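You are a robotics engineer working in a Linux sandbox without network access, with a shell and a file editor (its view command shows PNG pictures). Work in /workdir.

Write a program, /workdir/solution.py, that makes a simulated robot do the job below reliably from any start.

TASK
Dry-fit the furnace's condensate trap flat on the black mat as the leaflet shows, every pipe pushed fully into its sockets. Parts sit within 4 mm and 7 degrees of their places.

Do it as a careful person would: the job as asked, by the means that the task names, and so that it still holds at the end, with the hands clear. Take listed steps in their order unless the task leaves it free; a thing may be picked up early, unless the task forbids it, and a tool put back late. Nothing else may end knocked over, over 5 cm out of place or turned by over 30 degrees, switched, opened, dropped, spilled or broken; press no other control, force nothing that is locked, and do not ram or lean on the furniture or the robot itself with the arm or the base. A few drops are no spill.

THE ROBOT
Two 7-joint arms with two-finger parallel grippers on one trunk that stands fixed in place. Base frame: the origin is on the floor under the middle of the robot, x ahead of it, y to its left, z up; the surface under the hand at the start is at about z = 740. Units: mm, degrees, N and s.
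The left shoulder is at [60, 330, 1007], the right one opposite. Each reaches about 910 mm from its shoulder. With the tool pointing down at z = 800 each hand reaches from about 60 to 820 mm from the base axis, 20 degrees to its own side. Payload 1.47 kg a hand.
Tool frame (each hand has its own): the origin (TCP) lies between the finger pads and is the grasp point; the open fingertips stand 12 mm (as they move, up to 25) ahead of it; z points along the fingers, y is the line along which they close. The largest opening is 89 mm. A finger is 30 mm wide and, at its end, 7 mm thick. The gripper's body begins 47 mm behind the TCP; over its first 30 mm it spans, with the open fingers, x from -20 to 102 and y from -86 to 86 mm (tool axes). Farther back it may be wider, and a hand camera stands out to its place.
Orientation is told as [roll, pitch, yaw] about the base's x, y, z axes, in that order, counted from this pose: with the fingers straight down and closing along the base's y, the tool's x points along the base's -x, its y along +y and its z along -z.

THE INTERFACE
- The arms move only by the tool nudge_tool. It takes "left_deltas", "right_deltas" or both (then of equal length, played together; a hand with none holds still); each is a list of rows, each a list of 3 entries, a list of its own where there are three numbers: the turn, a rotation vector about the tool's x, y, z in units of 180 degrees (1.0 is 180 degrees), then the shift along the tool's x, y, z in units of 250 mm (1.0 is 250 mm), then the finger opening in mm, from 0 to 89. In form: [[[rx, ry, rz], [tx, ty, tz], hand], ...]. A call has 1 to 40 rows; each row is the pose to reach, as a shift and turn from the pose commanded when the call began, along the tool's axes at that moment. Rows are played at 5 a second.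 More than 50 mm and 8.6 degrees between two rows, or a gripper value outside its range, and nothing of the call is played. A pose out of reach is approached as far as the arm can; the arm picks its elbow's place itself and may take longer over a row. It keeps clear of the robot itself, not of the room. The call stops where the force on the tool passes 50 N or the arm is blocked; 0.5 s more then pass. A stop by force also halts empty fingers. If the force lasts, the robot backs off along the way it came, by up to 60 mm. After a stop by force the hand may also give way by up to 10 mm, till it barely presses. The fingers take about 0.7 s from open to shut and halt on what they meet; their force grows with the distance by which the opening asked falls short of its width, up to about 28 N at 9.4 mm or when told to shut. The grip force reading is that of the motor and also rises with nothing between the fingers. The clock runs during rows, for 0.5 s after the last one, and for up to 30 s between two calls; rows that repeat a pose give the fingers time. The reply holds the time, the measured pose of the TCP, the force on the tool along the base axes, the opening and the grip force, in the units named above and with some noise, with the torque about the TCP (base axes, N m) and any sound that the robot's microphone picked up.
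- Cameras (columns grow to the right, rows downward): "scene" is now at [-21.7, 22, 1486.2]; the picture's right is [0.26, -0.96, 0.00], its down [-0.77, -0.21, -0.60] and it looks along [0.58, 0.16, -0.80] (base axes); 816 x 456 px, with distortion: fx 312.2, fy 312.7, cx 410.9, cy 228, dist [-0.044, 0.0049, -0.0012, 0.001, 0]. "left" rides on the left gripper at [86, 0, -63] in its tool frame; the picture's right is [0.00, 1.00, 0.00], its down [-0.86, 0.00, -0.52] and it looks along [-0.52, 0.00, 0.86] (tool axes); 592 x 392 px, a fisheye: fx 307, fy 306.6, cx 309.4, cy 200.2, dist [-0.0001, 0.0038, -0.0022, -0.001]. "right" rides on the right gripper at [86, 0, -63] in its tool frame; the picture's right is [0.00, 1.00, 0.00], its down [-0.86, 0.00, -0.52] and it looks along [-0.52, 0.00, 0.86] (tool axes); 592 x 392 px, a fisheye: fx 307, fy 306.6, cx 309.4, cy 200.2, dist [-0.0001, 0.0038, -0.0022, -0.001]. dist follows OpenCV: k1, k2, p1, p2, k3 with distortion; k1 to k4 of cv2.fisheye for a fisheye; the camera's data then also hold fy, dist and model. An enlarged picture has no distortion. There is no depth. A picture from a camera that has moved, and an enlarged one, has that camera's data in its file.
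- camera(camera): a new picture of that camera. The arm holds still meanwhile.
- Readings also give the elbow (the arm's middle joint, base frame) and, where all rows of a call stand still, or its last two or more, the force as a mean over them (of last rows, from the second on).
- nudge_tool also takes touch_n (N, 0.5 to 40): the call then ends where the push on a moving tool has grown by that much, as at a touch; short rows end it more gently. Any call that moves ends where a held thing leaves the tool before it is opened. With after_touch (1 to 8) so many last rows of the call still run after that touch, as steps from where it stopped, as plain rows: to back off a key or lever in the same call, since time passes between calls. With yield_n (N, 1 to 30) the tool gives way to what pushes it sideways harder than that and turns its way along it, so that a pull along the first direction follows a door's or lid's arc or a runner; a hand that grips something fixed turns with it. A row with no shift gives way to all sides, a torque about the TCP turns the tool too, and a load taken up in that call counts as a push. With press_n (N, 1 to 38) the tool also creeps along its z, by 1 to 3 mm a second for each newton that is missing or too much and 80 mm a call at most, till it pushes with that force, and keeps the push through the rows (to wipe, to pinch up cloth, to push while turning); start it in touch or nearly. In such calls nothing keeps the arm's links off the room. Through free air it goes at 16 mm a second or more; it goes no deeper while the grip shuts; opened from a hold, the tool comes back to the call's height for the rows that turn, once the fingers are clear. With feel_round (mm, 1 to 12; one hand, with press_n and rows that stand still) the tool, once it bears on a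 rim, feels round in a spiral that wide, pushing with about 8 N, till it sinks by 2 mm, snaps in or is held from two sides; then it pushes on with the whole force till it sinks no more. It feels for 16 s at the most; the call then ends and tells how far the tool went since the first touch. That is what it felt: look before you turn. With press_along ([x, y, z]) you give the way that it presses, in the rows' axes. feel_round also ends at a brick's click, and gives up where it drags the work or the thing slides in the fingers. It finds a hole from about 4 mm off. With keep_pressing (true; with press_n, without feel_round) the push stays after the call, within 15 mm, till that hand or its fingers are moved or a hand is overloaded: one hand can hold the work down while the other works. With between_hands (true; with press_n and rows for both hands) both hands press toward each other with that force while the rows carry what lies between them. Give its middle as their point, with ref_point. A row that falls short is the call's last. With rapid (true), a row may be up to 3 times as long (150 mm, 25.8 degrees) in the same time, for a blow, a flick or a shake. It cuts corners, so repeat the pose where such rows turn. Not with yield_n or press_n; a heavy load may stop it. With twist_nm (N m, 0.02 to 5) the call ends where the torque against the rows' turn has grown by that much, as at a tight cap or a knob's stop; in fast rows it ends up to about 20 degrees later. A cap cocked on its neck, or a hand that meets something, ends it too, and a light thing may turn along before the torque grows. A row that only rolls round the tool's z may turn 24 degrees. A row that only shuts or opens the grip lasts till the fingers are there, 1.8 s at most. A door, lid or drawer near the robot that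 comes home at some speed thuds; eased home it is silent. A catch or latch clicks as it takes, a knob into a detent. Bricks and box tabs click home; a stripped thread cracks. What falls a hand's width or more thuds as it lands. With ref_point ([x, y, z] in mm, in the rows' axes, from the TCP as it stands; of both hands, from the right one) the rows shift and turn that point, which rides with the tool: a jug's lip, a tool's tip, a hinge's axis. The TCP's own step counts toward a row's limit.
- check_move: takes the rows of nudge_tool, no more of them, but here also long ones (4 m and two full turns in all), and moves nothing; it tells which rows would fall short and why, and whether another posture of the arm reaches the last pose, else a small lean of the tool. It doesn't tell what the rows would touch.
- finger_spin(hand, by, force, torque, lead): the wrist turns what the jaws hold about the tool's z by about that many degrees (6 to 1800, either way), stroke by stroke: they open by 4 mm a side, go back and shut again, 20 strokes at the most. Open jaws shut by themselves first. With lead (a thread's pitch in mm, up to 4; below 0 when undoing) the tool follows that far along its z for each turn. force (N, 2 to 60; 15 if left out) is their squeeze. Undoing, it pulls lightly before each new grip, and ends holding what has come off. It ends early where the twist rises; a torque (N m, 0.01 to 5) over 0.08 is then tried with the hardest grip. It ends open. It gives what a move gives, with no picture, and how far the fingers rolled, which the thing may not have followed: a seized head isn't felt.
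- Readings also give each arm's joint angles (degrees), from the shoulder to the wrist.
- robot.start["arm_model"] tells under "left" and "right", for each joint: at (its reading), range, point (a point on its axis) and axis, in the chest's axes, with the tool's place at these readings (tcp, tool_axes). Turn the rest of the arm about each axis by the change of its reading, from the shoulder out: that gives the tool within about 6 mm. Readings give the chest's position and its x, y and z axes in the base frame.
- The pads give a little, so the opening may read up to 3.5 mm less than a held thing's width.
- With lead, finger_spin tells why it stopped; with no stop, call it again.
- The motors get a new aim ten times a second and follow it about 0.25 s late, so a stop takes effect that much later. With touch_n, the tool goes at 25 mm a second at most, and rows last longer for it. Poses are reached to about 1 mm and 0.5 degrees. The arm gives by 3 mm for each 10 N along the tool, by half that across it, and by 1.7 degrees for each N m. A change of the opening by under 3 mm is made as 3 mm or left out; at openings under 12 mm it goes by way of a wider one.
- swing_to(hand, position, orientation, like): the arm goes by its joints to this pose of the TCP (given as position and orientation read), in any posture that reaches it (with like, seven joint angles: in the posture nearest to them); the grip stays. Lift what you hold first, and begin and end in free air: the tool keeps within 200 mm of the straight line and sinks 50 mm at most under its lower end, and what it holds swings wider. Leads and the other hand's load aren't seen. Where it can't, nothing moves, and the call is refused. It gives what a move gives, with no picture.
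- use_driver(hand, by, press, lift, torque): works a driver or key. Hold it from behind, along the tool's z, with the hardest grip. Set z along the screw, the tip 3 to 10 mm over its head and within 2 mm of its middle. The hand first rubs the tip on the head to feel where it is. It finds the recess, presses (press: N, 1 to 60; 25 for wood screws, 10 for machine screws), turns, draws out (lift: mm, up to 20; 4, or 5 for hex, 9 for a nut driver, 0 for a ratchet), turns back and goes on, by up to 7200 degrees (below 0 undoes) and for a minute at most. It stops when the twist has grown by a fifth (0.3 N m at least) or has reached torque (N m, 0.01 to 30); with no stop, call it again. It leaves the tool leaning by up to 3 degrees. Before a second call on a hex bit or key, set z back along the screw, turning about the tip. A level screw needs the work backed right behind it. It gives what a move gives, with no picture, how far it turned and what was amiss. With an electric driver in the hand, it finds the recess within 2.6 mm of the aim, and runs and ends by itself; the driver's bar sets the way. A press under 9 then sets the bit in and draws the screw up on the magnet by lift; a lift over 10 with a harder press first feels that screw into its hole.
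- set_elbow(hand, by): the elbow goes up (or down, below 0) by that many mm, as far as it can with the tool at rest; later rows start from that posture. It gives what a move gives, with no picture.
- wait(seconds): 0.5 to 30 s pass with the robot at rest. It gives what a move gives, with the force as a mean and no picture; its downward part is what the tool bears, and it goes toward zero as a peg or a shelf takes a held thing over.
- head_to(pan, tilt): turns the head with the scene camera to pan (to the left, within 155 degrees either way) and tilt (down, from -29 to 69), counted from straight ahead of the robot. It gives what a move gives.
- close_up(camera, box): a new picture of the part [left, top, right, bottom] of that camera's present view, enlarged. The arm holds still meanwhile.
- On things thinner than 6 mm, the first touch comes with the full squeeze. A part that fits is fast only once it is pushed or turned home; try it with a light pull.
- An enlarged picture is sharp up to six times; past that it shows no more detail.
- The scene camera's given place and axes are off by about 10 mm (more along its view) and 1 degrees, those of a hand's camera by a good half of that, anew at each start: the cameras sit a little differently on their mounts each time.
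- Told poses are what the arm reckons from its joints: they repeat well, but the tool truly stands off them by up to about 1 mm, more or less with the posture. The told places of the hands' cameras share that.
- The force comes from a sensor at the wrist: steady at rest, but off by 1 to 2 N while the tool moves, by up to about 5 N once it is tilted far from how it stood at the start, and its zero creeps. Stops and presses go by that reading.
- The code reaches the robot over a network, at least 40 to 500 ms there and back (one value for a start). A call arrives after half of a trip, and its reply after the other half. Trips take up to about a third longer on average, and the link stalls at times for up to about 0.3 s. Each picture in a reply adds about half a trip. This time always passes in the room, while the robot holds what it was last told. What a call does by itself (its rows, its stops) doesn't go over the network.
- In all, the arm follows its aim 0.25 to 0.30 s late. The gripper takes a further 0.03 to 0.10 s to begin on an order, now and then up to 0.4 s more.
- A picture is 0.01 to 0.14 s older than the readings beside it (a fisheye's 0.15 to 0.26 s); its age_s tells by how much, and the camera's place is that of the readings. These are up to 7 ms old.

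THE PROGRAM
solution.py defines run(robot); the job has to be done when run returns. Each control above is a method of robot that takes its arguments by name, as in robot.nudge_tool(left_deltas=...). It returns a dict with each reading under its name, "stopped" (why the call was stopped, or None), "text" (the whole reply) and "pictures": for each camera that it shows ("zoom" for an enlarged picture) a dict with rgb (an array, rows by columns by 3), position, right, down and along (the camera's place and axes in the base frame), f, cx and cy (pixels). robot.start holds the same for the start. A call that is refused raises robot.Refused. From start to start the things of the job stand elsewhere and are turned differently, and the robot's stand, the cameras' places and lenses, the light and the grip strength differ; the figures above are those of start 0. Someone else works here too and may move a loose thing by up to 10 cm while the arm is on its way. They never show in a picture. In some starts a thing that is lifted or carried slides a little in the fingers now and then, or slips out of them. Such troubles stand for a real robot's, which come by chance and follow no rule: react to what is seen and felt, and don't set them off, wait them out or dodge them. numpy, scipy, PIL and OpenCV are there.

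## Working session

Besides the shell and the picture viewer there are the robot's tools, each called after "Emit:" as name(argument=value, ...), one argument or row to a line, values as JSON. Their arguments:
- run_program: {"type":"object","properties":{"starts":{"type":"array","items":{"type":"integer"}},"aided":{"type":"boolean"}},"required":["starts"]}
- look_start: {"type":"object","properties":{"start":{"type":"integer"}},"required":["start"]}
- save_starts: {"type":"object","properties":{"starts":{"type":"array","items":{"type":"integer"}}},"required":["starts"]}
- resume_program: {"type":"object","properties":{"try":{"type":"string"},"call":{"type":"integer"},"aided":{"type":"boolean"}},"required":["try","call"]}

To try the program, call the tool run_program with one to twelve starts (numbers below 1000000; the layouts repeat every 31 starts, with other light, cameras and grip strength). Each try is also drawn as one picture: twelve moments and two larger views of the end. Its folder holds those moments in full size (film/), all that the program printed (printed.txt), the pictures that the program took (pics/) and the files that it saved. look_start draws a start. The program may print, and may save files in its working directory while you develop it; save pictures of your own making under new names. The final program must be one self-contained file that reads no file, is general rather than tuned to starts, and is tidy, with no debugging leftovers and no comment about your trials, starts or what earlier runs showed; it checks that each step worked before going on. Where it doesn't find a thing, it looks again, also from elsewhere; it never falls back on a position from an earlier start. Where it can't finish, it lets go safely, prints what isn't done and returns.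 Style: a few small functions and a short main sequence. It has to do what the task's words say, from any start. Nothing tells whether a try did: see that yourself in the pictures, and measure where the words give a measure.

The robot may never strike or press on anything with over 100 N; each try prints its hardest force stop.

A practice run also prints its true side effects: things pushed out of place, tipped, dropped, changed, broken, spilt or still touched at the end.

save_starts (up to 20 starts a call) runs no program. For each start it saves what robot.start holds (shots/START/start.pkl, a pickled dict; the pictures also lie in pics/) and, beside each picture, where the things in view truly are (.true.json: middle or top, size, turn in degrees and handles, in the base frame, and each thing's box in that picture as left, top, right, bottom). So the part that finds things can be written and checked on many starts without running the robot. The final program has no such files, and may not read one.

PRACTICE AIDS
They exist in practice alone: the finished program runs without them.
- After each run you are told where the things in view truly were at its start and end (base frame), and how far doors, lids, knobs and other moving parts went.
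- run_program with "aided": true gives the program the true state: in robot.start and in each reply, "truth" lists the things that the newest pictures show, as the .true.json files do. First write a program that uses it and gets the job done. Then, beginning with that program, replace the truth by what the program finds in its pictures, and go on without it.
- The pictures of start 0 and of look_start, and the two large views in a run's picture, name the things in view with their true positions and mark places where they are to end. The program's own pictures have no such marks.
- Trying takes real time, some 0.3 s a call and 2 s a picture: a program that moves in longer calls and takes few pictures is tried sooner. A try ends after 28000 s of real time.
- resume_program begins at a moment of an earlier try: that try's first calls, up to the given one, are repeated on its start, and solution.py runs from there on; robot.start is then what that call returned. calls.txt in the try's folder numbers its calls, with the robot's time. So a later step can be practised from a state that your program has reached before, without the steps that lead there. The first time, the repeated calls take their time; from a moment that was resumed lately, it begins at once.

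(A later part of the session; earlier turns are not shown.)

```bash
cd /workdir && cat p_plan.py && cat p_arm.py
```

```text
# ---------------------------------------------------------------- the leaflet's steps
# In the trap's frame: where each part sits, the number of the step whose part takes it, the way it
# is pushed, and the spot at the far end of that straight run where the other hand backs it.

Step = namedtuple("Step", "kind place host push backstop")
STEPS = [
    Step("grey tee", (0, 0, 90), None, 0, (36, 0)),
    Step("long pipe", (-82, 0, 0), 0, 0, (36, 0)),
    Step("elbow", (-164, 0, -90), 1, 0, (36, 0)),
    Step("short pipe", (-164, -47, 90), 2, 90, (-164, 13.2)),
    Step("elbow", (-164, -94, 0), 3, 90, (-164, 13.2)),
    Step("medium pipe", (-102, -94, 0), 4, 180, (-177.2, -94)),
    Step("white tee", (-40, -94, -90), 5, 180, (-177.2, -94)),
    Step("short pipe", (-40, -141, -90), 6, 90, (-40, -77.4)),
    Step("medium pipe", (22, -94, 0), 6, 180, (-177.2, -94)),
    Step("short pipe", (0, 47, 90), 0, -90, (0, -16.6)),
    Step("short pipe", (47, 0, 0), 0, 180, (-177.2, 0)),
    Step("adapter", (0, 70, 90), 9, -90, (0, -16.6)),
    Step("cap", (70, 0, 0), 10, 180, (-177.2, 0)),
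    Step("barb", (-40, -164, -90), 7, 90, (-40, -77.4)),
]
RUN_ENDS = [STEPS[number] for number in (4, 8, 11, 12, 13)]
TRAP_MIDDLE = (-50, -48)
STAGING_GAP = SOCKET_DEPTH + 11
SAG, PINCH_AT = 2.6, 22.0  # how far a pipe's free end has to be raised, and how far behind it the pipe is gripped


def seated(trap, step, gap=0.0):
    """The step's part in the trap, or drawn out of its seat by gap."""
    back = np.r_[gap * unit(step.push), 0]
    return Part(step.kind, compose(trap, step.place - back), fitted=gap < SOCKET_DEPTH)


def host_of(step):
    return None if step.host is None else STEPS[step.host]


def is_pipe(step):
    return step.kind.endswith("pipe")


def line_of(part, step):
    """The pose of a step's part, turned to face the way that it is pushed."""
    return part.pose + (0, 0, step.push - step.place[2])


def ends(step):
    """How far the step's part reaches behind and ahead of its origin, along the push."""
    along = np.vstack(seated(np.zeros(3), step).pieces())[:, :2] @ unit(step.push)
    return np.array([along.min(), along.max()]) - step.place[:2] @ unit(step.push)


def on_line(trap, step, along):
    """The point that lies this far ahead of the step's seat."""
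    return transform(line_of(seated(trap, step), step), (along, 0))


def offset(trap, step, part):
    """How far a part lies out of its seat, to the left of it, and turned from it."""
    along, aside, spin = compose(invert(line_of(seated(trap, step), step)), line_of(part, step))
    return np.array([-along, aside, wrap(spin)])


# ---------------------------------------------------------------- planning

LIFT = 45.0


class Table:
    """A map of the mat, and of the leaflet and whatever else stands behind it."""
    ORIGIN, SHAPE, CELL = np.array([220.0, -800.0]), (340, 640), 2.5

    def __init__(self, views):
        xy = grid(self.ORIGIN, self.SHAPE, self.CELL)
        dark, seen = np.zeros((2, *self.SHAPE))
        for view in views:
            light, shown = view.sample(view.light, xy, MAT_Z), view.shows(xy, MAT_Z)
            dark += shown & (light < 1.5 * np.percentile(light[shown & (view.slant(xy) < 35)], 35))
            seen += shown
        beside_robot = np.abs(np.abs(xy[0, :, 1]) - 290) < 160
        share = dark[:, beside_robot].sum(axis=1) / (seen[:, beside_robot].sum(axis=1) + 1)
        self.near_edge = xy[np.argmax(gaussian_filter1d(share, 2, order=1)[:120]), 0, 0]
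        mat = cv2.morphologyEx(np.uint8(2 * dark >= seen), cv2.MORPH_CLOSE, np.ones((21, 21)))
        mat = cv2.morphologyEx(np.pad(mat, 1), cv2.MORPH_OPEN, np.ones((81, 81)))[1:-1, 1:-1] > 0
        mat &= xy[..., 0] >= self.near_edge
        wall = ~mat & (xy[..., 0] > self.near_edge + 200)
        self.from_edge = distance_transform_edt(mat) * self.CELL
        self.from_wall = (distance_transform_edt(~wall) - distance_transform_edt(wall)) * self.CELL

    def read(self, image, points):
        return map_coordinates(image, ((points[:, :2] - self.ORIGIN) / self.CELL).T, order=1, mode="nearest")

    def on_mat(self, part):
        """How far the part lies inside the mat's rim."""
        return self.read(self.from_edge, np.vstack(part.pieces())).min()

    def headroom(self, pose):
        """How far a hand stays from the leaflet, which leans back."""
        points = tool_points(pose, BODY)
        return (self.read(self.from_wall, points) + 0.4 * (points[:, 2] - MAT_Z)).min()

    def room(self, parts):
        """A function that tells how far each of some points lies from these parts."""
        taken = footprint([piece for part in parts for piece in part.pieces()], self.ORIGIN, self.SHAPE, self.CELL)
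        distances = cv2.distanceTransform(1 - taken, cv2.DIST_L2, 5) * self.CELL
        return lambda points: self.read(distances, points)

    def strain(self, hand, pose):
        """A cost that grows as a pose nears the arm's limits or the leaflet, and is infinite beyond."""
        margins = np.array([hand.slack(pose) - 8, 2 * (160 - abs(hand.twist(pose))), 2 * (self.headroom(pose) - 6)])
        return np.inf if margins.min() < 0 else np.sum(np.maximum(40 - margins, 0) ** 2) / 40


def finger_points(pose, opening):
    """The outline of the fingers up to the height of the parts."""
    return tool_points(pose, np.array([(x, side * (opening / 2 + y), z) for side in (1, -1) for z in (24, -8)
                                       for x in (-15, 0, 15) for y in (0, FINGER_THICKNESS)]))


def grip_pose(part, grip, flip, lean):
    x, y, closing, width = grip
    return low_pose(transform(part.pose, (x, y)), part.height(), part.pose[2] + closing + flip, lean, width)


Carry = namedtuple("Carry", "cost hand width pick place")


def carries(table, hands, part, goal, room):
    """The ways to take a part and lay it down at a pose, best first."""
    kind, ways = KINDS[part.kind], []
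    for hand, grip, flip, lean in product(hands, kind.grips, (90, -90), (0, -10, 10, -19, 19, -28)):
        def cost(pose):
            gap = room(finger_points(pose, grip[3] + 12)).min()
            return np.inf if gap < 1 else table.strain(hand, pose) + 3 * max(8 - gap, 0)

        pick = grip_pose(part, grip, flip, lean)
        pick_cost = cost(pick) + abs(lean) + 5 * kind.grips.index(grip)
        for twin in range(0, 360, kind.twin) if np.isfinite(pick_cost) else ():
            place = grip_pose(part.at(goal + (0, 0, twin)), grip, flip, lean)
            effort = abs(hand.twist(place) - hand.twist(pick)) / 20 - hand.slack(pick) / 30
            ways.append(Carry(pick_cost + cost(place) + effort, hand, grip[3], pick, place))
    return sorted((way for way in ways if np.isfinite(way.cost)), key=lambda way: way.cost)


def detour(table, way, room):
    """A stop between pick and place that leads round the other parts rather than over them."""
    hand, middle = way.hand, raised((way.pick + way.place) / 2, LIFT)
    twist = (hand.twist(way.pick) + hand.twist(way.place)) / 2

    def cost(stop):
        legs = [np.linspace(end[:2], stop[:2], 30) for end in (way.pick, way.place)]
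        lengths = [np.linalg.norm(leg[-1] - leg[0]) * (1 + 8 * np.mean(room(leg) < 30)) for leg in legs]
        return sum(lengths) + np.ptp(lengths) / 100 + table.strain(hand, stop)

    spots = grid(middle[:2] - 240, (17, 17), 30).reshape(-1, 2)
    spots = [middle[:2], *spots[table.read(table.from_edge, spots) > 70]]
    return min((np.r_[spot, middle[2], bearing(spot - hand.shoulder[:2]) + twist, middle[4]] for spot in spots),
               key=cost)


def free_poses(table, part, room, near):
    """Poses on the mat with room all round the part, the nearest first."""
    spots = grid(np.array([table.near_edge + 60, -520]), (12, 36), 30).reshape(-1, 2)
    for spot in sorted(spots, key=lambda spot: np.linalg.norm(spot - near)):
        for spin in (0, 45, -45, 90, -90):
            laid = part.at(np.r_[spot, part.pose[2] + spin])
            if table.on_mat(laid) > 40 and room(np.vstack([*laid.pieces(), laid.pose])).min() > 30:
                yield laid.pose


def reach_toward(pose, way):
    """How far the gripper's body stands out from the TCP along a way on the mat."""
    return ((tool_points(pose, BODY)[:, :2] - pose[:2]) @ way).max()


class Joint(namedtuple("Joint", "step pusher holder flip lean hold_flip hold_lean")):
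    """Which hand does what at a step, and how it stands."""

    def grip(self, part):
        """The pusher's pose across the part's axis."""
        line, kind = line_of(part, self.step), KINDS[part.kind]
        return low_pose(transform(line, (kind.handle, 0)), part.height(), line[2] + self.flip, self.lean,
                        2 * kind.radius)

    def backing(self, trap, clearance=0.0):
        """The holder's pose with the sides of its fingers at the backstop."""
        push = trap[2] + self.step.push
        behind = FINGER_HALF_WIDTH / np.cos(np.radians(self.hold_lean)) + clearance
        return low_pose(transform(trap, self.step.backstop) + behind * unit(push), AXIS_Z,
                        push + self.hold_flip, self.hold_lean, 0)

    def pinch(self, pipe, level=False):
        """The pusher's grip behind the free end of the host pipe: as it sags, or with the pipe tipped level."""
        host = host_of(self.step)
        line, (rear, front) = line_of(pipe, host), ends(host)
        pose = low_pose(transform(line, (rear + PINCH_AT, 0)), AXIS_Z, line[2] + self.flip, 0, 2 * PIPE_R)
        slope = level * SAG / (front - rear)
        return pose + (0, 0, slope * (front - rear - PINCH_AT), 0, np.degrees(slope) * unit(self.flip)[0])


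def plan_joint(table, hands, trap, step):
    """The roles and postures that keep the hands farthest from each other and from their limits."""
    way = unit(trap[2] + step.push)

    def cost(joint):
        grip, hold = joint.grip(seated(trap, step)), joint.backing(trap)
        apart = (hold[:2] - grip[:2]) @ way - reach_toward(grip, way) - reach_toward(hold, -way)
        if apart < 12 or (grip[1] - hold[1]) * joint.pusher.side < -60:
            return np.inf
        poses = [joint.grip(seated(trap, step, STAGING_GAP))]
        if not is_pipe(step):
            poses.append(joint.pinch(seated(trap, host_of(step))))
        strain = sum(table.strain(joint.pusher, pose) for pose in poses) + table.strain(joint.holder, hold)
        return strain + 1.5 * max(45 - apart, 0) + abs(joint.lean) + 2 * abs(joint.hold_lean)

    postures = list(product((180, 0), (0, 8, -8, 16), (0, 180), (0, 9, -9)))
    best = min((Joint(step, *pair, *posture) for pair in (hands, hands[::-1]) for posture in postures), key=cost)
    if np.isinf(cost(best)):
        raise Trouble("the hands cannot both get at the joint")
    return best

# ---------------------------------------------------------------- the hands
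# A hand's pose is an array (x, y, z, heading, lean). The heading points to the camera's side,
# and a positive lean tips the gripper's body that way.

DOWN = np.diag([-1.0, 1.0, -1.0])
CAMERA = np.array([86.0, 0.0, -63.0])
FINGER_HALF_WIDTH, FINGER_THICKNESS = 15.0, 13.0
REST_POSTURE = [-10, -28, -5, 138, -2, 70, -14]
BODY = np.array([(x, y * side, z) for side in (1, -1) for x, y, z in (
    (-15, 30, 25), (15, 30, 25), (-20, 86, -47), (20, 86, -47), (110, 25, -47), (115, 25, -90),
    (-57, 40, -93), (-45, 45, -250), (45, 45, -250))], float)


class Trouble(Exception):
    """A step did not go as planned."""


def tool_axes(pose):
    return turn("z", pose[3] - 180) @ DOWN @ turn("y", -pose[4])


def tool_points(pose, points):
    return pose[:3] + points @ tool_axes(pose).T


def raised(pose, height):
    return pose + (0, 0, height, 0, 0)


def shifted(pose, offset):
    return pose + np.r_[offset, 0, 0, 0]


def low_pose(spot, height, heading, lean, opening, gap=2.0):
    """The pose with the fingertips just over the mat and the fingers' middle through a point."""
    tip = np.interp(opening, [26, 33, 45, 53, 60, 70, 89], [25.5, 25, 23.8, 22.6, 21.4, 19.2, 12.5])
    tilt = np.radians(lean)
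    z = MAT_Z + gap + tip * np.cos(tilt) + FINGER_HALF_WIDTH * abs(np.sin(tilt))
    return np.r_[spot + unit(heading) * (z - height) * np.tan(tilt), z, heading, lean]


def camera_pose(eye, heading, lean):
    pose = np.r_[eye, heading, lean].astype(float)
    pose[:3] -= tool_axes(pose) @ CAMERA
    return pose


class Hand:
    def __init__(self, robot, readings, name):
        self.robot, self.readings, self.name = robot, readings, name
        self.side = 1 if name == "left" else -1
        self.shoulder = np.array([60.0, 330.0 * self.side, 1007.0])
        self.rest = np.array([380.0, 420.0 * self.side, 1000.0, 0.0, 0.0])
        self.opening = 89.0
        self.mounting = np.zeros(6)
        self.source = None  # where it last took hold of a part

    def read(self, name):
        return np.array(self.readings[f"{self.name}_{name}"], float)

    def axes(self):
        return turn("xyz", self.read("orientation")) @ DOWN

    def pose(self):
        axes = self.axes()
        return np.r_[self.read("position"), bearing(axes[:, 1]) + 90, bearing(-axes[2, ::-2])]

    def twist(self, pose):
        """The wrist's turn from pointing the camera away from the shoulder."""
        return wrap(pose[3] - bearing(pose[:2] - self.shoulder[:2]))

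    def slack(self, pose):
        """How much farther the arm could stretch."""
        wrist = tool_points(pose, np.array([0, 0, -247.0])) - self.shoulder
        return 648 - np.hypot(np.linalg.norm(wrist[:2]) - 76, wrist[2])

    def between(self, start, goal, step=45):
        """Poses on the straight way, with the wrist turning the way that does not wind it up."""
        change = goal - start
        swing = bearing(goal[:2] - self.shoulder[:2]) - bearing(start[:2] - self.shoulder[:2])
        change[3] = self.twist(goal) - self.twist(start) + swing
        count = int(max(np.linalg.norm(change[:3]) / step, np.hypot(*change[3:]) / 7.5)) + 1
        return [start + change * k / count for k in range(1, count + 1)]

    def play(self, rows, **options):
        rows = [[list(map(float, spin)), list(map(float, shift)), float(self.opening)] for spin, shift in rows]
        self.readings.update(self.robot.nudge_tool(**{f"{self.name}_deltas": rows}, **options))
        if self.readings["stopped"] and "touch_n" not in options:
            raise Trouble(f"the {self.name} hand was stopped: {self.readings['stopped']}")

    def move(self, *goals, opening=None, step=45, settle=0, **options):
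        self.opening = self.opening if opening is None else opening
        path = [self.pose()]
        for goal in goals:
            path += self.between(path[-1], goal, step)
        path = path[1:] + path[-1:] * settle
        for first in range(0, len(path), 40):
            position, axes = self.read("position"), self.axes()
            self.play([(Rotation.from_matrix(axes.T @ tool_axes(pose)).as_rotvec() / np.pi,
                        (pose[:3] - position) @ axes / 250) for pose in path[first:first + 40]], **options)
            if self.readings["stopped"]:
                break
        if "touch_n" not in options and np.linalg.norm(self.read("position") - goals[-1][:3]) > 12:
            raise Trouble(f"the {self.name} hand did not reach its goal")

    def trim(self, goal):
        """Take out what is left between the hand and its goal, half at a time."""
        for _ in range(4):
            error = self.pose() - goal
            error[3] = wrap(error[3])
            if np.linalg.norm(error[:3]) < 0.65 and abs(error[3]) < 0.4:
                return
            self.move(goal + error / 2, settle=2)

    def shift(self, offset, settle=2):
        """Move on from the commanded pose, so that a push that is already there is kept."""
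        count = int(np.linalg.norm(offset) / 5) + 1
        steps = [min(k / count, 1) for k in range(1, count + 1 + settle)]
        self.play([(np.zeros(3), share * offset @ self.axes() / 250) for share in steps])

    def set_opening(self, opening):
        self.opening = opening
        self.shift(np.zeros(3), settle=1)

    def holds(self, width):
        return abs(self.read("opening") - width + 1) < 4.5 and self.read("gripper_force") > 8

    def unwind(self):
        """Swing to the rest pose, in a posture that leaves every joint room to turn."""
        if np.abs(self.read("joint angles") - REST_POSTURE).max() > 25:
            with suppress(self.robot.Refused):
                self.readings.update(self.robot.swing_to(
                    hand=self.name, position=self.rest[:3].tolist(), orientation=[0, 0, -180], like=REST_POSTURE))

    def picture(self):
        return View(self.robot.camera(camera=self.name)["pictures"][self.name], self.mounting)
```

```bash
cd /workdir && cat p_geom.py p_vision.py
```

```text
"""Dry-fit the condensate trap on the mat, in the order of the leaflet's steps.

Every part is first laid on the mat in front of its socket and measured there. One hand then
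slides it in to the stop while the other backs the trap, and a picture tells whether it sits.
Lengths are in mm and angles in degrees. A pose on the mat is an array (x, y, yaw).
"""
from collections import namedtuple
from contextlib import suppress
from dataclasses import dataclass
from itertools import islice, product

import cv2
import numpy as np
from scipy.ndimage import distance_transform_edt, gaussian_filter1d, map_coordinates
from scipy.optimize import least_squares
from scipy.spatial.transform import Rotation

MAT_Z = 740.0
PIPE_R, FITTING_R = 13.0, 16.6
AXIS_Z = MAT_Z + FITTING_R
SOCKET_DEPTH = 19.0


# ---------------------------------------------------------------- geometry

def wrap(angle):
    return (angle + 180) % 360 - 180


def unit(angle):
    return np.array([np.cos(np.radians(angle)), np.sin(np.radians(angle))])


def bearing(vector):
    return np.degrees(np.arctan2(vector[1], vector[0]))


def turn(axes, angles):
    return Rotation.from_euler(axes, angles, degrees=True).as_matrix()


def frame(position, axes=np.eye(3)):
    pose = np.eye(4)
    pose[:3, :3], pose[:3, 3] = axes, position
    return pose


def transform(pose, points):
    """Points given relative to a pose on the mat, in the base frame; heights are kept."""
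    points = np.array(points, float)
    points[..., :2] = pose[:2] + points[..., :2] @ np.array([unit(pose[2]), unit(pose[2] + 90)])
    return points


def compose(pose, local):
    return transform(pose, local) + (0, 0, pose[2])


def invert(pose):
    return compose(np.array([0, 0, -pose[2]]), (-pose[0], -pose[1], 0))


# ---------------------------------------------------------------- the parts

def ring(centre, direction, radius):
    angles = np.linspace(0, 2 * np.pi, 40, endpoint=False)
    across = np.outer(np.cos(angles), unit(direction + 90))
    return np.c_[np.array(centre) + radius * across, radius * np.sin(angles)]


def tube(direction, *stations):
    """A convex body of revolution, from (distance along its axis, radius) pairs."""
    return np.vstack([ring(at * unit(direction), direction, radius) for at, radius in stations])


def barrel(direction, start, end, radius=FITTING_R):
    return tube(direction, (start, radius), (end, radius))


# pieces: convex bodies about the axis; twin: the turn after which it looks the same;
# grips, for carrying: (x, y, direction in which the fingers close, width);
# handle: how far ahead of its origin the part is gripped while it is pushed home
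Kind = namedtuple("Kind", "pieces radius colour twin grips handle")


def pipe(length, colour):
    spots = sorted({0, length / 2 - 20, 20 - length / 2}, key=abs)
    return Kind([barrel(0, -length / 2, length / 2, PIPE_R)], PIPE_R, colour, 180,
                [(x, 0, 90, 26) for x in spots] + [(0, 0, 0, length)] * (length < 70), -12)


def tee(colour):
    return Kind([barrel(90, -36, 36), barrel(0, 0, 36)], FITTING_R, colour, 360,
                [(9.7, 0, 0, 52.6), (0, 0, 90, 72)], -36)


def elbow():
    bend = [ring(10 - 10 * unit(a), a + 90, 16) for a in range(0, 91, 15)]
    bend = np.vstack(bend + [ring((17, 0), 0, 16), ring((0, 17), 90, 16)])
    return Kind([bend, barrel(0, 17, 36), barrel(90, 17, 36)], FITTING_R, "white", 360,
                [(35, 0, 90, 33), (0, 35, 0, 33)], 35)


def end_fitting(pieces, colour):
    """A cap, adapter or barb: its mouth is at x = -12."""
    length = max(piece[:, 0].max() for piece in pieces) + 12
    return Kind(pieces, FITTING_R, colour, 360, [(0, 0, 90, 33), (length / 2 - 12, 0, 0, length)], 0)


KINDS = {
    "grey tee": tee("grey"),
    "white tee": tee("white"),
    "elbow": elbow(),
    "long pipe": pipe(130, "red"),
    "medium pipe": pipe(90, "blue"),
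    "short pipe": pipe(60, "white"),
    "cap": end_fitting([tube(0, (-12, FITTING_R), (9.3, FITTING_R), (12, 13.5))], "white"),
    "adapter": end_fitting([barrel(0, -12, 15.5), barrel(0, 15, 33, 12.8)], "white"),
    "barb": end_fitting([barrel(0, -12, 12), tube(0, (11, 8), (30, 8), (36, 7))], "orange"),
}


@dataclass(eq=False)
class Part:
    kind: str
    pose: np.ndarray
    fitted: bool = False
    support: float = 0.0
    merit: float = 0.0

    def height(self):
        return AXIS_Z if self.fitted else MAT_Z + KINDS[self.kind].radius

    def pieces(self):
        return [transform(self.pose, piece) + (0, 0, self.height())
                for piece in KINDS[self.kind].pieces]

    def at(self, pose):
        return Part(self.kind, np.array(pose, float), self.fitted)


# ---------------------------------------------------------------- seeing

class View:
    """A picture of a hand camera, with the camera's pose corrected by a mounting error."""

    def __init__(self, picture, mounting=np.zeros(6)):
        self.picture = picture
        self.rgb = cv2.GaussianBlur(picture["rgb"].astype(np.float32), (0, 0), 0.6)
        self.light = 0.5 * (self.rgb.max(axis=2) + self.rgb.mean(axis=2))
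        self.mount(mounting)

    def mount(self, error):
        told = np.column_stack([self.picture[key] for key in ("right", "down", "along")])
        self.eye = self.picture["position"] + told @ error[:3]
        self.axes = told @ Rotation.from_rotvec(error[3:], degrees=True).as_matrix()

    def pixels(self, xy, z):
        ray = (np.concatenate([xy, np.full_like(xy[..., :1], z)], -1) - self.eye) @ self.axes
        radial = np.hypot(ray[..., 0], ray[..., 1]) + 1e-9
        angle = np.arctan2(radial, ray[..., 2])
        scale = angle * np.polyval([*self.picture["dist"][3::-1], 1], angle ** 2) / radial
        return (self.picture["cx"] + self.picture["f"] * scale * ray[..., 0],
                self.picture["cy"] + self.picture["fy"] * scale * ray[..., 1])

    def sample(self, image, xy, z=AXIS_Z):
        col, row = self.pixels(xy, z)
        return cv2.remap(image, col.astype(np.float32), row.astype(np.float32), cv2.INTER_LINEAR)

    def shows(self, xy, z=AXIS_Z):
        """Whether points lie in the picture, clear of its dark corners and the open fingers."""
        col, row = self.pixels(xy, z)
        rows, cols = self.light.shape
        aside, below = np.abs(col - self.picture["cx"]), row - self.picture["cy"]
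        fingers = (below > 45) & (aside > 92) & (aside < 135 + below) | (below > 150)
        return ((col > 3) & (col < cols - 4) & (row > 3) & (row < rows - 4)
                & (np.hypot(aside, below) < 300) & ~fingers)

    def flatten(self, points, z=AXIS_Z):
        """Where the rays through the points meet the level z."""
        scale = (z - self.eye[2]) / (points[..., 2:] - self.eye[2])
        return self.eye[:2] + (points[..., :2] - self.eye[:2]) * scale

    def slant(self, xy):
        return np.degrees(np.arctan2(np.linalg.norm(xy - self.eye[:2], axis=-1), self.eye[2] - AXIS_Z))

    def holds(self, part, slant):
        """Whether the picture shows the whole part, from no more than this slant."""
        return self.slant(part.pose[:2]) < slant and self.shows(self.flatten(np.vstack(part.pieces()))).all()


def hull(view, piece):
    """The corners of a convex piece's outline, and the outward normal of each side."""
    flat = view.flatten(piece)
    order = cv2.convexHull(flat.astype(np.float32), returnPoints=False)[:, 0]
    corners = flat[order]
    sides = np.roll(corners, -1, 0) - corners
    lengths = np.linalg.norm(sides, axis=1) + 1e-9
    return corners, sides[:, ::-1] * (1, -1) / lengths[:, None], lengths


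def outline(view, parts, others=()):
    """Points, 2 mm apart, and normals of the parts' joint outline where it shows against the mat."""
    own = [hull(view, piece) for part in parts for piece in part.pieces()]
    hulls = own + [hull(view, piece) for part in others for piece in part.pieces()]
    points, normals, source = [], [], []
    for index, (corners, side_normals, lengths) in enumerate(own):
        ends = np.r_[0, np.cumsum(lengths)]
        along = np.arange(1, ends[-1], 2.0)
        closed = np.vstack([corners, corners[:1]])
        points.append(np.column_stack([np.interp(along, ends, axis) for axis in closed.T]))
        normals.append(side_normals[np.searchsorted(ends, along) - 1])
        source.append(np.full(len(along), index))
    points, normals, source = map(np.concatenate, (points, normals, source))
    probes = points + 1.5 * normals
    keep = view.shows(probes)
    for index, (corners, side_normals, _) in enumerate(hulls):
        outside = (probes @ side_normals.T - np.sum(corners * side_normals, 1)).max(axis=1) > 0
        keep &= outside | (source == index)
    return points[keep], normals[keep]


def edges(view, points, normals, reach):
    """The offset along each normal to the nearest clear drop in brightness, and its contrast."""
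    offsets = np.arange(-reach - 1, reach + 1.01, 0.25)
    profile = view.sample(view.light, points[:, None] + offsets[:, None] * normals[:, None])
    drop = -gaussian_filter1d(profile, 1.5, axis=1, order=1) * 4
    merit = np.sqrt(np.maximum(drop, 0)) * np.exp(-0.35 * (offsets / reach) ** 2)
    peaks = (drop[:, 1:-1] >= drop[:, :-2]) & (drop[:, 1:-1] > drop[:, 2:])
    best = 1 + np.argmax(merit[:, 1:-1] * peaks, axis=1)
    before, at, after = (drop[np.arange(len(best)), best + k] for k in (-1, 0, 1))
    shift = np.clip(0.5 * (before - after) / np.minimum(before - 2 * at + after, -1e-6), -0.5, 0.5)
    pixel = np.linalg.norm(np.r_[points.mean(0), AXIS_Z] - view.eye) / view.picture["f"]
    contrast = at * peaks.any(axis=1) * pixel / np.median(profile[:, -1] + 5)
    return offsets[best] + 0.25 * shift, contrast


Fit = namedtuple("Fit", "motion support length")


def fit(view, parts, others=(), reaches=(8, 5, 3, 2, 1.5)):
    """The motion on the mat that lays the parts' outline, as one body, on the picture's edges.

    support is the share of the outline that then lies on an edge, length how much of it shows.
    """
    motion = np.zeros(3)
    for reach in reaches:
        points, normals = outline(view, [part.at(compose(motion, part.pose)) for part in parts], others)
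        if len(points) < 20:
            return Fit(motion, 0.0, 0.0)
        offsets, contrast = edges(view, points, normals, reach)
        centre = points.mean(0)
        arm = points - centre
        design = np.c_[normals, (arm[:, 0] * normals[:, 1] - arm[:, 1] * normals[:, 0]) / 30, np.ones(len(arm))]
        step = np.zeros(4)
        for scale in (reach, reach / 2, reach / 4, reach / 4):
            weight = np.clip(contrast / 0.1, 0, 1) / (1 + ((offsets - design @ step) / scale) ** 2)
            step = np.linalg.solve(design.T * weight @ design + np.diag([0.2, 0.2, 0.2, 8]),
                                   design.T * weight @ offsets)
        about_centre = compose(np.r_[centre + step[:2], np.degrees(step[2] / 30)], np.r_[-centre, 0])
        motion = compose(about_centre, motion)
    on_edge = (np.abs(offsets - design @ step) < 1.0) & (contrast > 0.03)
    return Fit(motion, on_edge.mean(), 2.0 * len(points))


def colour_of(view, part):
    """The colour of a part's top at its middle, where the pipes have their bands."""
    def top(x, y):
        spots = transform(part.pose, [(x + dx, y + dy, 0) for dx in (-2, 0, 2) for dy in (-3, 0, 3)])
        spots[:, 2] = part.height() + KINDS[part.kind].radius
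        return np.median(view.sample(view.rgb, view.flatten(spots)[None])[0], axis=0)

    around = part.pose[:2] + np.array([r * unit(a) for r in (50, 65) for a in range(0, 360, 10)])
    mat = view.sample(view.rgb, around[None])[0][view.shows(around)]
    red, green, blue = top(*((4, 4) if part.kind == "elbow" else (0, 0))) / np.percentile(mat, 40, axis=0)
    if blue > 1.5 * red:
        return "blue"
    if red > 1.6 * blue:
        return "orange" if green > 1.3 * blue else "red"
    return "white" if green > 3.0 else "grey"


def footprint(pieces, origin, shape, cell):
    """The pieces seen from straight above, on a grid whose rows run along x."""
    image = np.zeros(shape, np.uint8)
    for piece in pieces:
        corners = np.round((piece[:, 1::-1] - origin[::-1]) / cell * 8).astype(np.int32)
        cv2.fillConvexPoly(image, cv2.convexHull(corners), 1, shift=3)
    return image


def grid(origin, shape, cell):
    return origin + cell * np.stack(np.indices(shape), -1)


def top_view(view, cell=2.5):
    """A grid on the mat under the camera, and how clearly each cell is lighter than the mat."""
    half = int(1.1 * (view.eye[2] - AXIS_Z) / cell)
    xy = grid(view.eye[:2] - half * cell, (2 * half, 2 * half), cell)
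    shown = view.shows(xy)
    light = view.sample(view.light, xy)
    level = np.percentile(light[shown], 30)
    mat = np.where(shown, np.minimum(light, 1.5 * level), level) * 100 / level
    mat = cv2.medianBlur(mat.astype(np.uint8), 45) * level / 100
    return xy, (np.clip((light / mat - 1.1) / 0.25, 0, 1) * shown).astype(np.float32)


def matches(top, pieces, yaws, cell=2.5):
    """Rough poses at which a shape lies on what is lighter than the mat."""
    xy, lighter = top
    half = int((np.linalg.norm(np.vstack(pieces)[:, :2], axis=1).max() + 12) / cell)
    scores = []
    for yaw in yaws:
        turned = [transform(np.array([0, 0, yaw]), piece) for piece in pieces]
        body = footprint(turned, np.full(2, -half * cell), (2 * half + 1,) * 2, cell)
        away = distance_transform_edt(1 - body) * cell
        border = (away > 2) & (away < 9)
        scores.append(cv2.filter2D(lighter, -1, body / body.sum() - border / border.sum()))
    best, which = np.max(scores, axis=0), np.argmax(scores, axis=0)
    peaks = np.argwhere((best > 0.36) & (best == cv2.dilate(best, np.ones((11, 11)))))
    return [np.r_[xy[row, col], yaws[which[row, col]]] for row, col in peaks]


def overlap(first, second):
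    if np.linalg.norm(first.pose[:2] - second.pose[:2]) > 130:
        return False
    origin = first.pose[:2] - 80
    one, other = (footprint(part.pieces(), origin, (80, 80), 2) for part in (first, second))
    return np.sum(one & other) * 4 > 160


def disjoint(parts, taken=()):
    """Those of the parts, best first, that lie neither on a better one nor on a taken one."""
    chosen = []
    for part in sorted(parts, key=lambda part: -part.merit):
        if not any(overlap(part, other) for other in [*taken, *chosen]):
            chosen.append(part)
    return chosen


def refine(view, part, others=()):
    """The part laid on the picture's edges; its merit is the outline on an edge less twice the rest."""
    result = fit(view, [part], others)
    placed = part.at(compose(result.motion, part.pose))
    placed.support, placed.merit = result.support, result.length * (3 * result.support - 2) + 30
    return placed


def detect(view, known=()):
    """The loose parts that a picture shows whole."""
    top, found = top_view(view), []
    for name, kind in KINDS.items():
        for pose in matches(top, kind.pieces, np.arange(0, kind.twin, 15)):
            if not view.holds(Part(name, pose), 39) or not disjoint([Part(name, pose)], known):
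                continue
            for flip in {"cap": (0, 45, 90, 135), "adapter": (0, 180)}.get(name, (0,)):
                part = refine(view, Part(name, pose + (0, 0, flip)), known)
                if part.support > 0.62 and view.holds(part, 37) and colour_of(view, part) == kind.colour:
                    found.append(part)
    return disjoint(found)


def strays(view, parts):
    """The middles of the light patches, about the size of a part, that none of these parts accounts for."""
    xy, lighter = top_view(view)
    outlines = [view.flatten(piece) for part in parts for piece in part.pieces()]
    known = cv2.dilate(footprint(outlines, xy[0, 0], lighter.shape, 2.5), np.ones((5, 5)))
    patches = cv2.morphologyEx(np.uint8((lighter > 0.5) & (known == 0)), cv2.MORPH_OPEN, np.ones((5, 5)))
    _, _, sizes, middles = cv2.connectedComponentsWithStats(patches)
    spots = xy[0, 0] + 2.5 * middles[(sizes[:, -1] > 60) & (sizes[:, -1] < 700), ::-1]
    return list(spots[view.slant(spots) < 35])


def faces_open_end(view, cap):
    """Whether the cap's end toward the camera is its mouth: a bore is lit below and dark above."""
    end = 12 * np.sign((view.eye[:2] - cap.pose[:2]) @ unit(cap.pose[2]))

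    def brightness(heights):
        spots = transform(cap.pose, [(end, y, AXIS_Z + z) for y in (-4, 0, 4) for z in heights])
        return np.median(view.sample(view.light, view.flatten(spots)[None]))

    return brightness((-10, -8, -6)) > brightness((2, 4, 6))


def calibrate(views):
    """The camera's mounting error that makes the views agree on where the parts are."""
    seen = [(view, part) for view in views for part in detect(view) if part.support > 0.85]
    rays = [(np.r_[part.pose[:2], part.height()] - view.eye) @ view.axes for view, part in seen]
    kinds = np.array([part.kind for _, part in seen])
    alike = np.triu(kinds[:, None] == kinds, 1)

    def offsets(error):
        for view in views:
            view.mount(error)
        spots = np.array([view.flatten(view.eye + view.axes @ ray, part.height())
                          for (view, part), ray in zip(seen, rays)]).reshape(-1, 2)
        return spots[:, None] - spots

    def misfit(error, pairs, scale):
        apart = offsets(error)[pairs].ravel()
        return np.r_[apart / (1 + (apart / scale) ** 2) ** 0.25, 0.6 * error / (5, 5, 8, 0.5, 0.5, 0.5)]

    error = np.zeros(6)
    for gate, scale in ((45, 3), (12, 1), (3, 0.7)):
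        pairs = alike & (np.linalg.norm(offsets(error), axis=2) < gate)
        error = least_squares(misfit, error, args=(pairs, scale)).x
    offsets(error)
    return error
```

```bash
cd /workdir && cat p_dev.py && cat tmp/mock.py && cat tmp/ed.py
```

```text
# ================= development shim (not part of the final program)
import builtins, pickle, traceback, time as _time
np.set_printoptions(precision=1,suppress=True,linewidth=200)
_log=open('log.txt','w');_calls=open('trace.txt','w');_S={'truth':{},'n':0,'t':0,'views':[],'last':None}
def log(*a): builtins.print(f"[{_S['n']} t{_S['t']:.0f}]",*a,file=_log);_log.flush()
def print(*a): log('PRINT',*a);builtins.print(*a)
def _tpart(t):
    n=t['name'];c=np.array(t['centre'][:2]);y=t['yaw']
    if 'tee' in n: p=Part(n.split()[0]+' tee',np.r_[c-9.7*unit(y),y])
    elif 'elbow' in n: p=Part('elbow',np.r_[c-9.7*(unit(y)+unit(y+90)),y])
    elif 'pipe' in n: p=Part(n.split()[0]+' pipe',np.r_[c,y+90])
    elif 'cap' in n: p=Part('cap',np.r_[c,y+90])
    elif 'adapter' in n: p=Part('adapter',np.r_[c+10.5*unit(y),y+180])
    elif 'barb' in n: p=Part('barb',np.r_[c-12*unit(y),y])
    else: return None
    p.raw=t;return p
def _true(part):
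    T=[p for p in map(_tpart,_S['last'] or []) if p and p.kind==part.kind]
    if not T: return '(no truth)'
    t=min(T,key=lambda t:np.linalg.norm(t.pose[:2]-part.pose[:2]));e=part.pose-t.pose;tw=KINDS[part.kind].twin;e[2]=(e[2]+tw/2)%tw-tw/2
    return f"err{e} z{t.raw['centre'][2]} tilt{t.raw['tilt']}"
class _Spy:
    def __init__(s,r): s.r=r;s.start=r.start;s.Refused=r.Refused
    def __getattr__(s,name):
        def call(**k):
            _S['n']+=1
            r=getattr(s.r,name)(**k)
            if 'time_s' in r: _S['t']=r['time_s']
            if r.get('truth') is not None and name in('camera','close_up'): _S['last']=r['truth']
            if name=='nudge_tool':
                h='left' if 'left_deltas' in k else 'right';o='right' if h=='left' else 'left'
                builtins.print(_S['n'],r['time_s'],h[0],len(k[h+'_deltas']),r[h+'_position'],r[h+'_orientation'],'F',r[h+'_wrist_force'],'M',r[h+'_moment'],'o',r[h+'_opening'],r[h+'_gripper_force'],'|',r[o+'_position'],r[o+'_orientation'],r[o+'_wrist_force'],'q',np.round(r[h+'_joint angles']).astype(int).tolist(),file=_calls)
                ex=[l for l in r['text'].split('\n') if l and 'joints allow' not in l and not l.startswith(('time_s','left_','right_','chest','head','truth'))]
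                if ex: log('  reply:',' / '.join(ex)[:260])
            else: builtins.print(_S['n'],name,file=_calls)
            _calls.flush();return r
        return call
def _wrap(name,after=None,before=None):
    f=globals()[name]
    def g(*a,**k):
        if before: before(*a,**k)
        try: r=f(*a,**k)
        except Trouble as t:
            if not getattr(t,'logged',0): log('TROUBLE in',name,t);t.logged=1
            raise
        if after: after(r,*a,**k)
        return r
    globals()[name]=g
def _errors(T,steps,trap):
    """true offsets (out, aside, spin) of the steps' parts from the best rigid fit, and the worst in the grey tee's frame"""
    got={}
    for st in steps:
        w=seated(trap,st);C=[p for p in T if p.kind==st.kind and np.linalg.norm(p.pose[:2]-w.pose[:2])<45]
        if C:
            t=min(C,key=lambda t:np.linalg.norm(t.pose[:2]-w.pose[:2]));tw=KINDS[st.kind].twin
            if st.kind in('barb','adapter','cap') and abs(wrap(t.pose[2]-w.pose[2]))>90: t=_tpart({**t.raw,'yaw':t.raw['yaw']+180})
            t.pose[2]=w.pose[2]+(t.pose[2]-w.pose[2]+tw/2)%tw-tw/2;got[st]=t
    if not got: return 'no truth'
    near={st:t for st,t in got.items() if offset(trap,st,t)[0]<12} or got
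    f=lambda tr:np.concatenate([offset(tr,st,t)*(1,1,0.3) for st,t in near.items()])
    best=least_squares(f,trap).x
    out=' '.join('%d:%.1f,%.1f,%.0f'%(STEPS.index(st),*offset(best,st,t))+('z%d'%t.raw['centre'][2] if 'pipe' in st.kind or t.raw['centre'][2]!=757 else '') for st,t in got.items())
    w=max(np.hypot(*offset(best,st,t)[:2]) for st,t in near.items())
    g=''
    if STEPS[0] in got:
        tg=compose(got[STEPS[0]].pose,invert(np.array(STEPS[0].place,float)));g=' G-frame %.1f'%max(np.hypot(*offset(tg,st,t)[:2]) for st,t in near.items())
    return f'worst {w:.1f}{g} frame err {trap-best} | {out}'
def _seen(v,cell,*a,**k):
    _S['views'].append(dict(n=_S['n'],picture=v.picture,mounting=a[0].mounting,truth=_S['last'],trap=cell.trap,laid=[(STEPS.index(s),p.pose,p.fitted) for s,p in cell.laid.items()],loose=[(p.kind,p.pose) for p in cell.loose]))
    _S['hand']=a[0]
def _measured(r,c,v,*a):
    h=_S['hand'];st=[s for s in STEPS if s in c.laid and v.holds(c.laid[s],38)]
    log('  measure',h.name[0],'trap',c.trap,'|',' '.join('%d:%.1f,%.1f,%.1f'%(STEPS.index(s),*offset(c.trap,s,c.laid[s]))+('(s%.2f)'%c.laid[s].support if c.laid[s].support<0.85 else '') for s in st))
    if _S['last']: log('     TRUE',_errors([p for p in map(_tpart,_S['last']) if p],[s for s in STEPS if s in c.laid],c.trap))
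_wrap('look',_seen)
_wrap('survey',lambda r,c:log('survey edge',c.table.near_edge,len(c.loose),'parts',[h.mounting for h in c.hands]))
_wrap('examine',lambda p,c,h,*a:log(' examine',h.name[0],p.kind,p.pose,'s%.2f'%p.support,_true(p)))
_wrap('carry',None,lambda c,p,g,w:log(' carry',w.hand.name[0],p.kind,'w',w.width,w.pick,'->',w.place))
_wrap('join',None,lambda c,s:log('STEP',STEPS.index(s),s.kind))
_wrap('lay_first',None,lambda c,s:log('STEP 0'))
_wrap('search',lambda r,c:log(' found',len(c.loose),'loose',len(c.laid),'laid'),lambda c,*a:log('SEARCH',a))
_wrap('plan_joint',lambda j,*a:log(' joint',j.pusher.name[0],j[3:]))
_wrap('measure',_measured)
_wrap('faults',lambda r,c:log('INSPECT',{STEPS.index(s):round(float(g),1) for s,g in r.items()}))
_wrap('brush',None,lambda c,h,*a:log(' BRUSH',h.name[0],*a))
_wrap('uncover',None,lambda c,*a:log(' UNCOVER',*a))
for _n in('thread','push_home','find_trap'): _wrap(_n,(lambda n:lambda r,c,j,*a:log(' ',n,'ok'))(_n))
def _sq(r,j,w): log('  squeezed: pusher %.1f holder %.1f N, holder at %s'%(-j.pusher.read('wrist_force')[:2]@w,j.holder.read('wrist_force')[:2]@w,'%.1f'%((j.holder.pose()-j.backing(_S['cell'].trap))[:2]@w)))
_wrap('squeeze',_sq)
_wrap('survey',None,lambda c:_S.update(cell=c))
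_run=run
def run(robot):
    try: _run(_Spy(robot))
    except Exception: log(traceback.format_exc());raise
    finally: pickle.dump(_S['views'],open('views.pkl','wb'));log('END')
"""offline mock: python3 mock.py SEED [trouble probability]; logs in tmp/mock/SEED"""
import sys,os,pickle,numpy as np,cv2
seed=int(sys.argv[1]);PT=float(sys.argv[2]) if len(sys.argv)>2 else 0
os.makedirs(f'/workdir/tmp/mock/{seed}',exist_ok=True);os.chdir(f'/workdir/tmp/mock/{seed}')
exec(compile(open('/workdir/solution.py').read(),'/workdir/solution.py','exec'))
rng=np.random.default_rng(seed)
COL={'white':(225,225,220),'grey':(130,130,130),'orange':(220,120,60),'red':(225,225,220),'blue':(225,225,220)}
class Mock:
    class Refused(Exception): pass
    def __init__(s):
        s.edge=rng.uniform(280,430);s.foot=np.array([s.edge+rng.uniform(345,480),rng.uniform(-100,260),rng.uniform(-20,20)])
        s.parts=[];s.t=0
        for st in STEPS:
            for _ in range(9999):
                y=rng.uniform(130,560) if 'pipe' in st.kind else rng.uniform(-475,250)
                far=230 if st.kind in('long pipe','medium pipe') else 420
                p=Part(st.kind,np.array([s.edge+rng.uniform(55,far),y,rng.uniform(-180,180)]));P=np.vstack(p.pieces())
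                if P[:,0].min()>s.edge+12 and s.leaf(P).min()>25 and min(np.hypot(p.pose[0]-60,p.pose[1]-330*k) for k in(1,-1))<805 and all(s.dist(p,o)>22 for o in s.parts): break
            s.parts.append(p);p.group=[p];p.inside=False
        s.H={h:dict(p=np.array([400.,300*k,1000]),R=tool_axes([0,0,0,0,0]),o=89.,held=None,F=np.zeros(3),m=np.r_[rng.normal(0,4,2),rng.normal(0,6),rng.normal(0,.4,3)]) for h,k in(('left',1),('right',-1))}
        s.start=s.reply()
    def dense(s,p):
        out=[]
        for q in p.pieces():
            c=cv2.convexHull(q[:,:2].astype(np.float32))[:,0];c=np.vstack([c,c[:1]]);e=np.r_[0,np.cumsum(np.linalg.norm(np.diff(c,axis=0),axis=1))];a=np.arange(0,e[-1],1.)
            out.append(np.c_[np.interp(a,e,c[:,0]),np.interp(a,e,c[:,1])])
        return np.vstack(out)
    def dist(s,a,b):
        if np.linalg.norm(a.pose[:2]-b.pose[:2])>200: return 99
        return np.linalg.norm(s.dense(a)[::3,None]-s.dense(b)[::3],axis=2).min() if not overlap(a,b) else 0
    def leaf(s,P):
        q=transform(invert(s.foot),P);d=-q[:,0]+0.5*(P[:,2]-740);return np.where(P[:,2]>1010,99,np.maximum(d,np.abs(q[:,1])-210))
    def reply(s,stopped=None):
        r={'time_s':round(s.t,1),'stopped':stopped,'text':stopped or ''}
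        for h,H in s.H.items():
            r.update({h+'_position':H['p'].round(1).tolist(),h+'_orientation':Rotation.from_matrix(H['R']@DOWN).as_euler('xyz',degrees=True).round(1).tolist(),h+'_wrist_force':H['F'].round(1).tolist(),h+'_moment':[0,0,0],h+'_opening':round(H['o'],1),h+'_gripper_force':28 if H['held'] else 0,h+'_joint angles':[0]*7})
        return r
    def swing_to(s,hand,position,orientation,like=None):
        s.H[hand].update(p=np.array(position,float),R=turn('xyz',orientation)@DOWN);s.t+=3;return s.reply()
    def wait(s,seconds): s.t+=seconds;return s.reply()
    def flat(s,H): return np.r_[H['p'][:2],bearing(H['R'][:,1])+90]
    def shove(s,p,D):
        for q in p.group: q.pose=compose(D,q.pose)
    def stop(s,q,O):
        if O['p'][2]>790 or q is s.parts[0]: return
        trap=compose(s.parts[0].pose,invert(np.array(STEPS[0].place,float)))
        for st in STEPS:
            if st.kind==q.kind:
                o=offset(trap,st,q)
                if -8<o[0]<0 and abs(o[1])<5: q.pose=q.pose+np.r_[o[0]*unit(trap[2]+st.push),0]
                if abs(o[0])<9 and abs(o[1])<5 and not is_pipe(st):
                    h=host_of(st);u=min((u for u in s.parts if u.kind==h.kind),key=lambda u:np.linalg.norm(u.pose[:2]-seated(trap,h).pose[:2]))
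                    u.pose=u.pose+np.r_[max(offset(trap,h,u)[0]-max(o[0],0),0)*unit(trap[2]+st.push),0]
    def nudge_tool(s,touch_n=None,**k):
        h=list(k)[0].split('_')[0];rows=k[h+'_deltas'];H=s.H[h];O=s.H['left' if h=='right' else 'right'];p0,R0=H['p'].copy(),H['R'].copy();assert 1<=len(rows)<=40;s.t+=0.7
        for r,t,o in rows:
            assert 0<=o<=89;R=R0@Rotation.from_rotvec(np.array(r)*np.pi).as_matrix();p=p0+R0@np.array(t)*250
            assert np.linalg.norm(p-H['p'])<50.5 and Rotation.from_matrix(H['R'].T@R).magnitude()<np.radians(8.7),'row too long'
            a=s.flat(H);s.t+=0.2 if not touch_n else max(.2,np.linalg.norm(p-H['p'])/25);z0=H['p'][2];H['p'],H['R']=p,R;b=s.flat(H)
            B=p+BODY@R.T;hand=Hand(None,s.reply(),h);ps=hand.pose()
            if s.leaf(B).min()<0: log('MOCK leaflet hit',h,ps)
            if hand.slack(ps)<0 or abs(hand.twist(ps))>165: log('MOCK out of reach',h,ps)
            if np.linalg.norm(B[:,None]-(O['p']+BODY@O['R'].T),axis=2).min()<6 or np.linalg.norm(p-O['p'])<72: log('MOCK hands close',h,ps)
            if H['held'] and o<H['o']:
                s.shove(H['held'],compose(b,invert(a)));s.stop(H['held'],O)
                if p[2]>800 and rng.random()<PT/25:
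                    q=H['held'];q.pose=q.pose+np.r_[rng.normal(0,15,2),rng.normal(0,20)];H['held']=None;H['o']=o;s.free(q);log('MOCK slip out',q.kind);return s.reply('the held thing left the tool')
                continue
            if H['held']: s.free(H['held'],False)
            H['held']=None;low=p[2]<790
            if z0>850>=p[2] and rng.random()<PT/2:
                q=min(s.parts,key=lambda q:np.linalg.norm(q.pose[:2]-p[:2]))
                if len(q.group)==1 and all(s.dist(q,u)>1 for u in s.parts if u is not q): q.pose=q.pose+np.r_[rng.uniform(30,100)*unit(rng.uniform(0,360)),rng.normal(0,20)];s.free(q);log('MOCK moved',q.kind)
            spot=p[:2]-R[:2,2]*(p[2]-755)/R[2,2];loc=invert(np.r_[spot,b[2]])
            for q in sorted(s.parts,key=lambda q:("pipe" in q.kind,np.linalg.norm(q.pose[:2]-spot))) if low else ():
                P=transform(loc,s.dense(q));P=P[np.abs(P[:,0])<14]
                if not len(P): continue
                lo,hi=P[:,1].min(),P[:,1].max()
                if touch_n and z0>=790 and ((np.abs(P[:,1])>H['o']/2)&(np.abs(P[:,1])<H['o']/2+7)).any():
                    H['p'][2]=797;log('MOCK landed on',q.kind);return s.reply('touch')
                if o<hi-lo and -H['o']/2-1<lo and hi<H['o']/2+1 and hi-lo>15 and o<H['o']:
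                    H['held']=q;H['o']=hi-lo-1;s.shove(q,np.r_[-(lo+hi)/2*unit(b[2]+90),0]);break
            if not H['held']: H['o']=o
            H['F']=np.zeros(3)
        return s.reply()
    def free(s,q,fix=True):
        for _ in range(200 if fix else 0):
            P=np.vstack(q.pieces())
            if P[:,0].min()>s.edge+8 and s.leaf(P).min()>15 and all(s.dist(q,u)>1 for u in s.parts if u is not q): return
            q.pose=q.pose+np.r_[rng.normal(0,8,2)+0.03*(np.array([s.edge+200,0])-q.pose[:2]),0]
    def camera(s,camera):
        H=s.H[camera];R=H['R'];s.t+=.4
        pic=dict(position=H['p']+R@CAMERA,right=R@[0,1,0],down=R@[-.857,0,-.515],along=R@[-.515,0,.857],f=307,fy=306.6,cx=309.4,cy=200.2,dist=[0,0,0,0],rgb=np.zeros((392,592,3),np.uint8))
        v=View(pic,H['m']);im=np.full((392*2,592*2,3),(150,130,100),np.uint8)
        def poly(P,col):
            c,r=v.pixels(v.flatten(P,740),740);cv2.fillPoly(im,[np.round((np.c_[c,r]*2+.5)*16).astype(np.int32)],col,cv2.LINE_AA,4)
        def loop(C): return np.vstack([np.linspace(a,b,60) for a,b in zip(C,np.roll(C,-1,0))])
        poly(loop(np.array([(s.edge,-600,740),(1100,-600,740),(1100,720,740),(s.edge,720,740)],float)),(55,55,56))
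        top=min(265,v.eye[2]-740-30);poly(loop(transform(s.foot,[(0,-210,740),(0,210,740),(top/2,210,740+top),(top/2,-210,740+top)])),(200,200,200))
        T=[]
        for q in sorted(s.parts,key=lambda q:-v.slant(q.pose[:2])):
            k=KINDS[q.kind];q.fitted=any(overlap(q,u) for u in s.parts if u is not q)
            if v.slant(q.pose[:2])>65: continue
            for P,col in [(P,COL[k.colour]) for P in q.pieces()]+([(transform(q.pose,barrel(0,-7,7,13))+(0,0,q.height()),{'red':(200,85,78),'blue':(80,110,190)}[k.colour])] if k.colour in('red','blue') else []):
                c=hull(v,P)[0];c=loop(c)[::12];poly(np.c_[c,np.full(len(c),AXIS_Z)],col)
            T.append(q)
        pic['rgb']=np.clip(cv2.resize(im,(592,392),interpolation=cv2.INTER_AREA)+rng.normal(0,2,(392,592,3)),0,255).astype(np.uint8);s.view=v
        return {'pictures':{camera:pic},'truth':T,'text':''}
robot=Mock()
def _tpart(q): p=q.at(q.pose);p.raw={'centre':[0,0,757],'tilt':0};return p
def faces_open_end(view,cap):
    t=[q for q in robot.parts if q.kind=='cap'][0];return (view.eye[:2]-t.pose[:2])@unit(t.pose[2])<0
run(robot)
G=robot.parts[0];trap=compose(G.pose,invert(np.array(STEPS[0].place,float)));E=[]
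for st in STEPS:
    w=seated(trap,st);q=min((q for q in robot.parts if q.kind==st.kind),key=lambda q:np.linalg.norm(q.pose[:2]-w.pose[:2]));tw=KINDS[q.kind].twin
    E.append(np.linalg.norm(q.pose[:2]-w.pose[:2])<3 and abs((q.pose[2]-w.pose[2]+tw/2)%tw-tw/2)<7)
L=open('log.txt').read()
builtins.print('MOCK',seed,'OK' if all(E) else 'FAIL',sum(E),'t%.0f'%robot.t,'edge %.0f'%robot.edge,robot.foot,{k:L.count(k) for k in('leaflet hit','out of reach','hands close','landed','slip out','moved','TROUBLE','SEARCH',' carry') if k in L})
def sub(path, old, new, count=1):
    s=open(path).read()
    assert s.count(old)>=1, (path, old)
    open(path,'w').write(s.replace(old,new) if count==0 else s.replace(old,new,count))
def between(path, a, b, new):
    s=open(path).read();i=s.index(a);j=s.index(b,i) if b else len(s)
    open(path,'w').write(s[:i]+new+s[j:])
```

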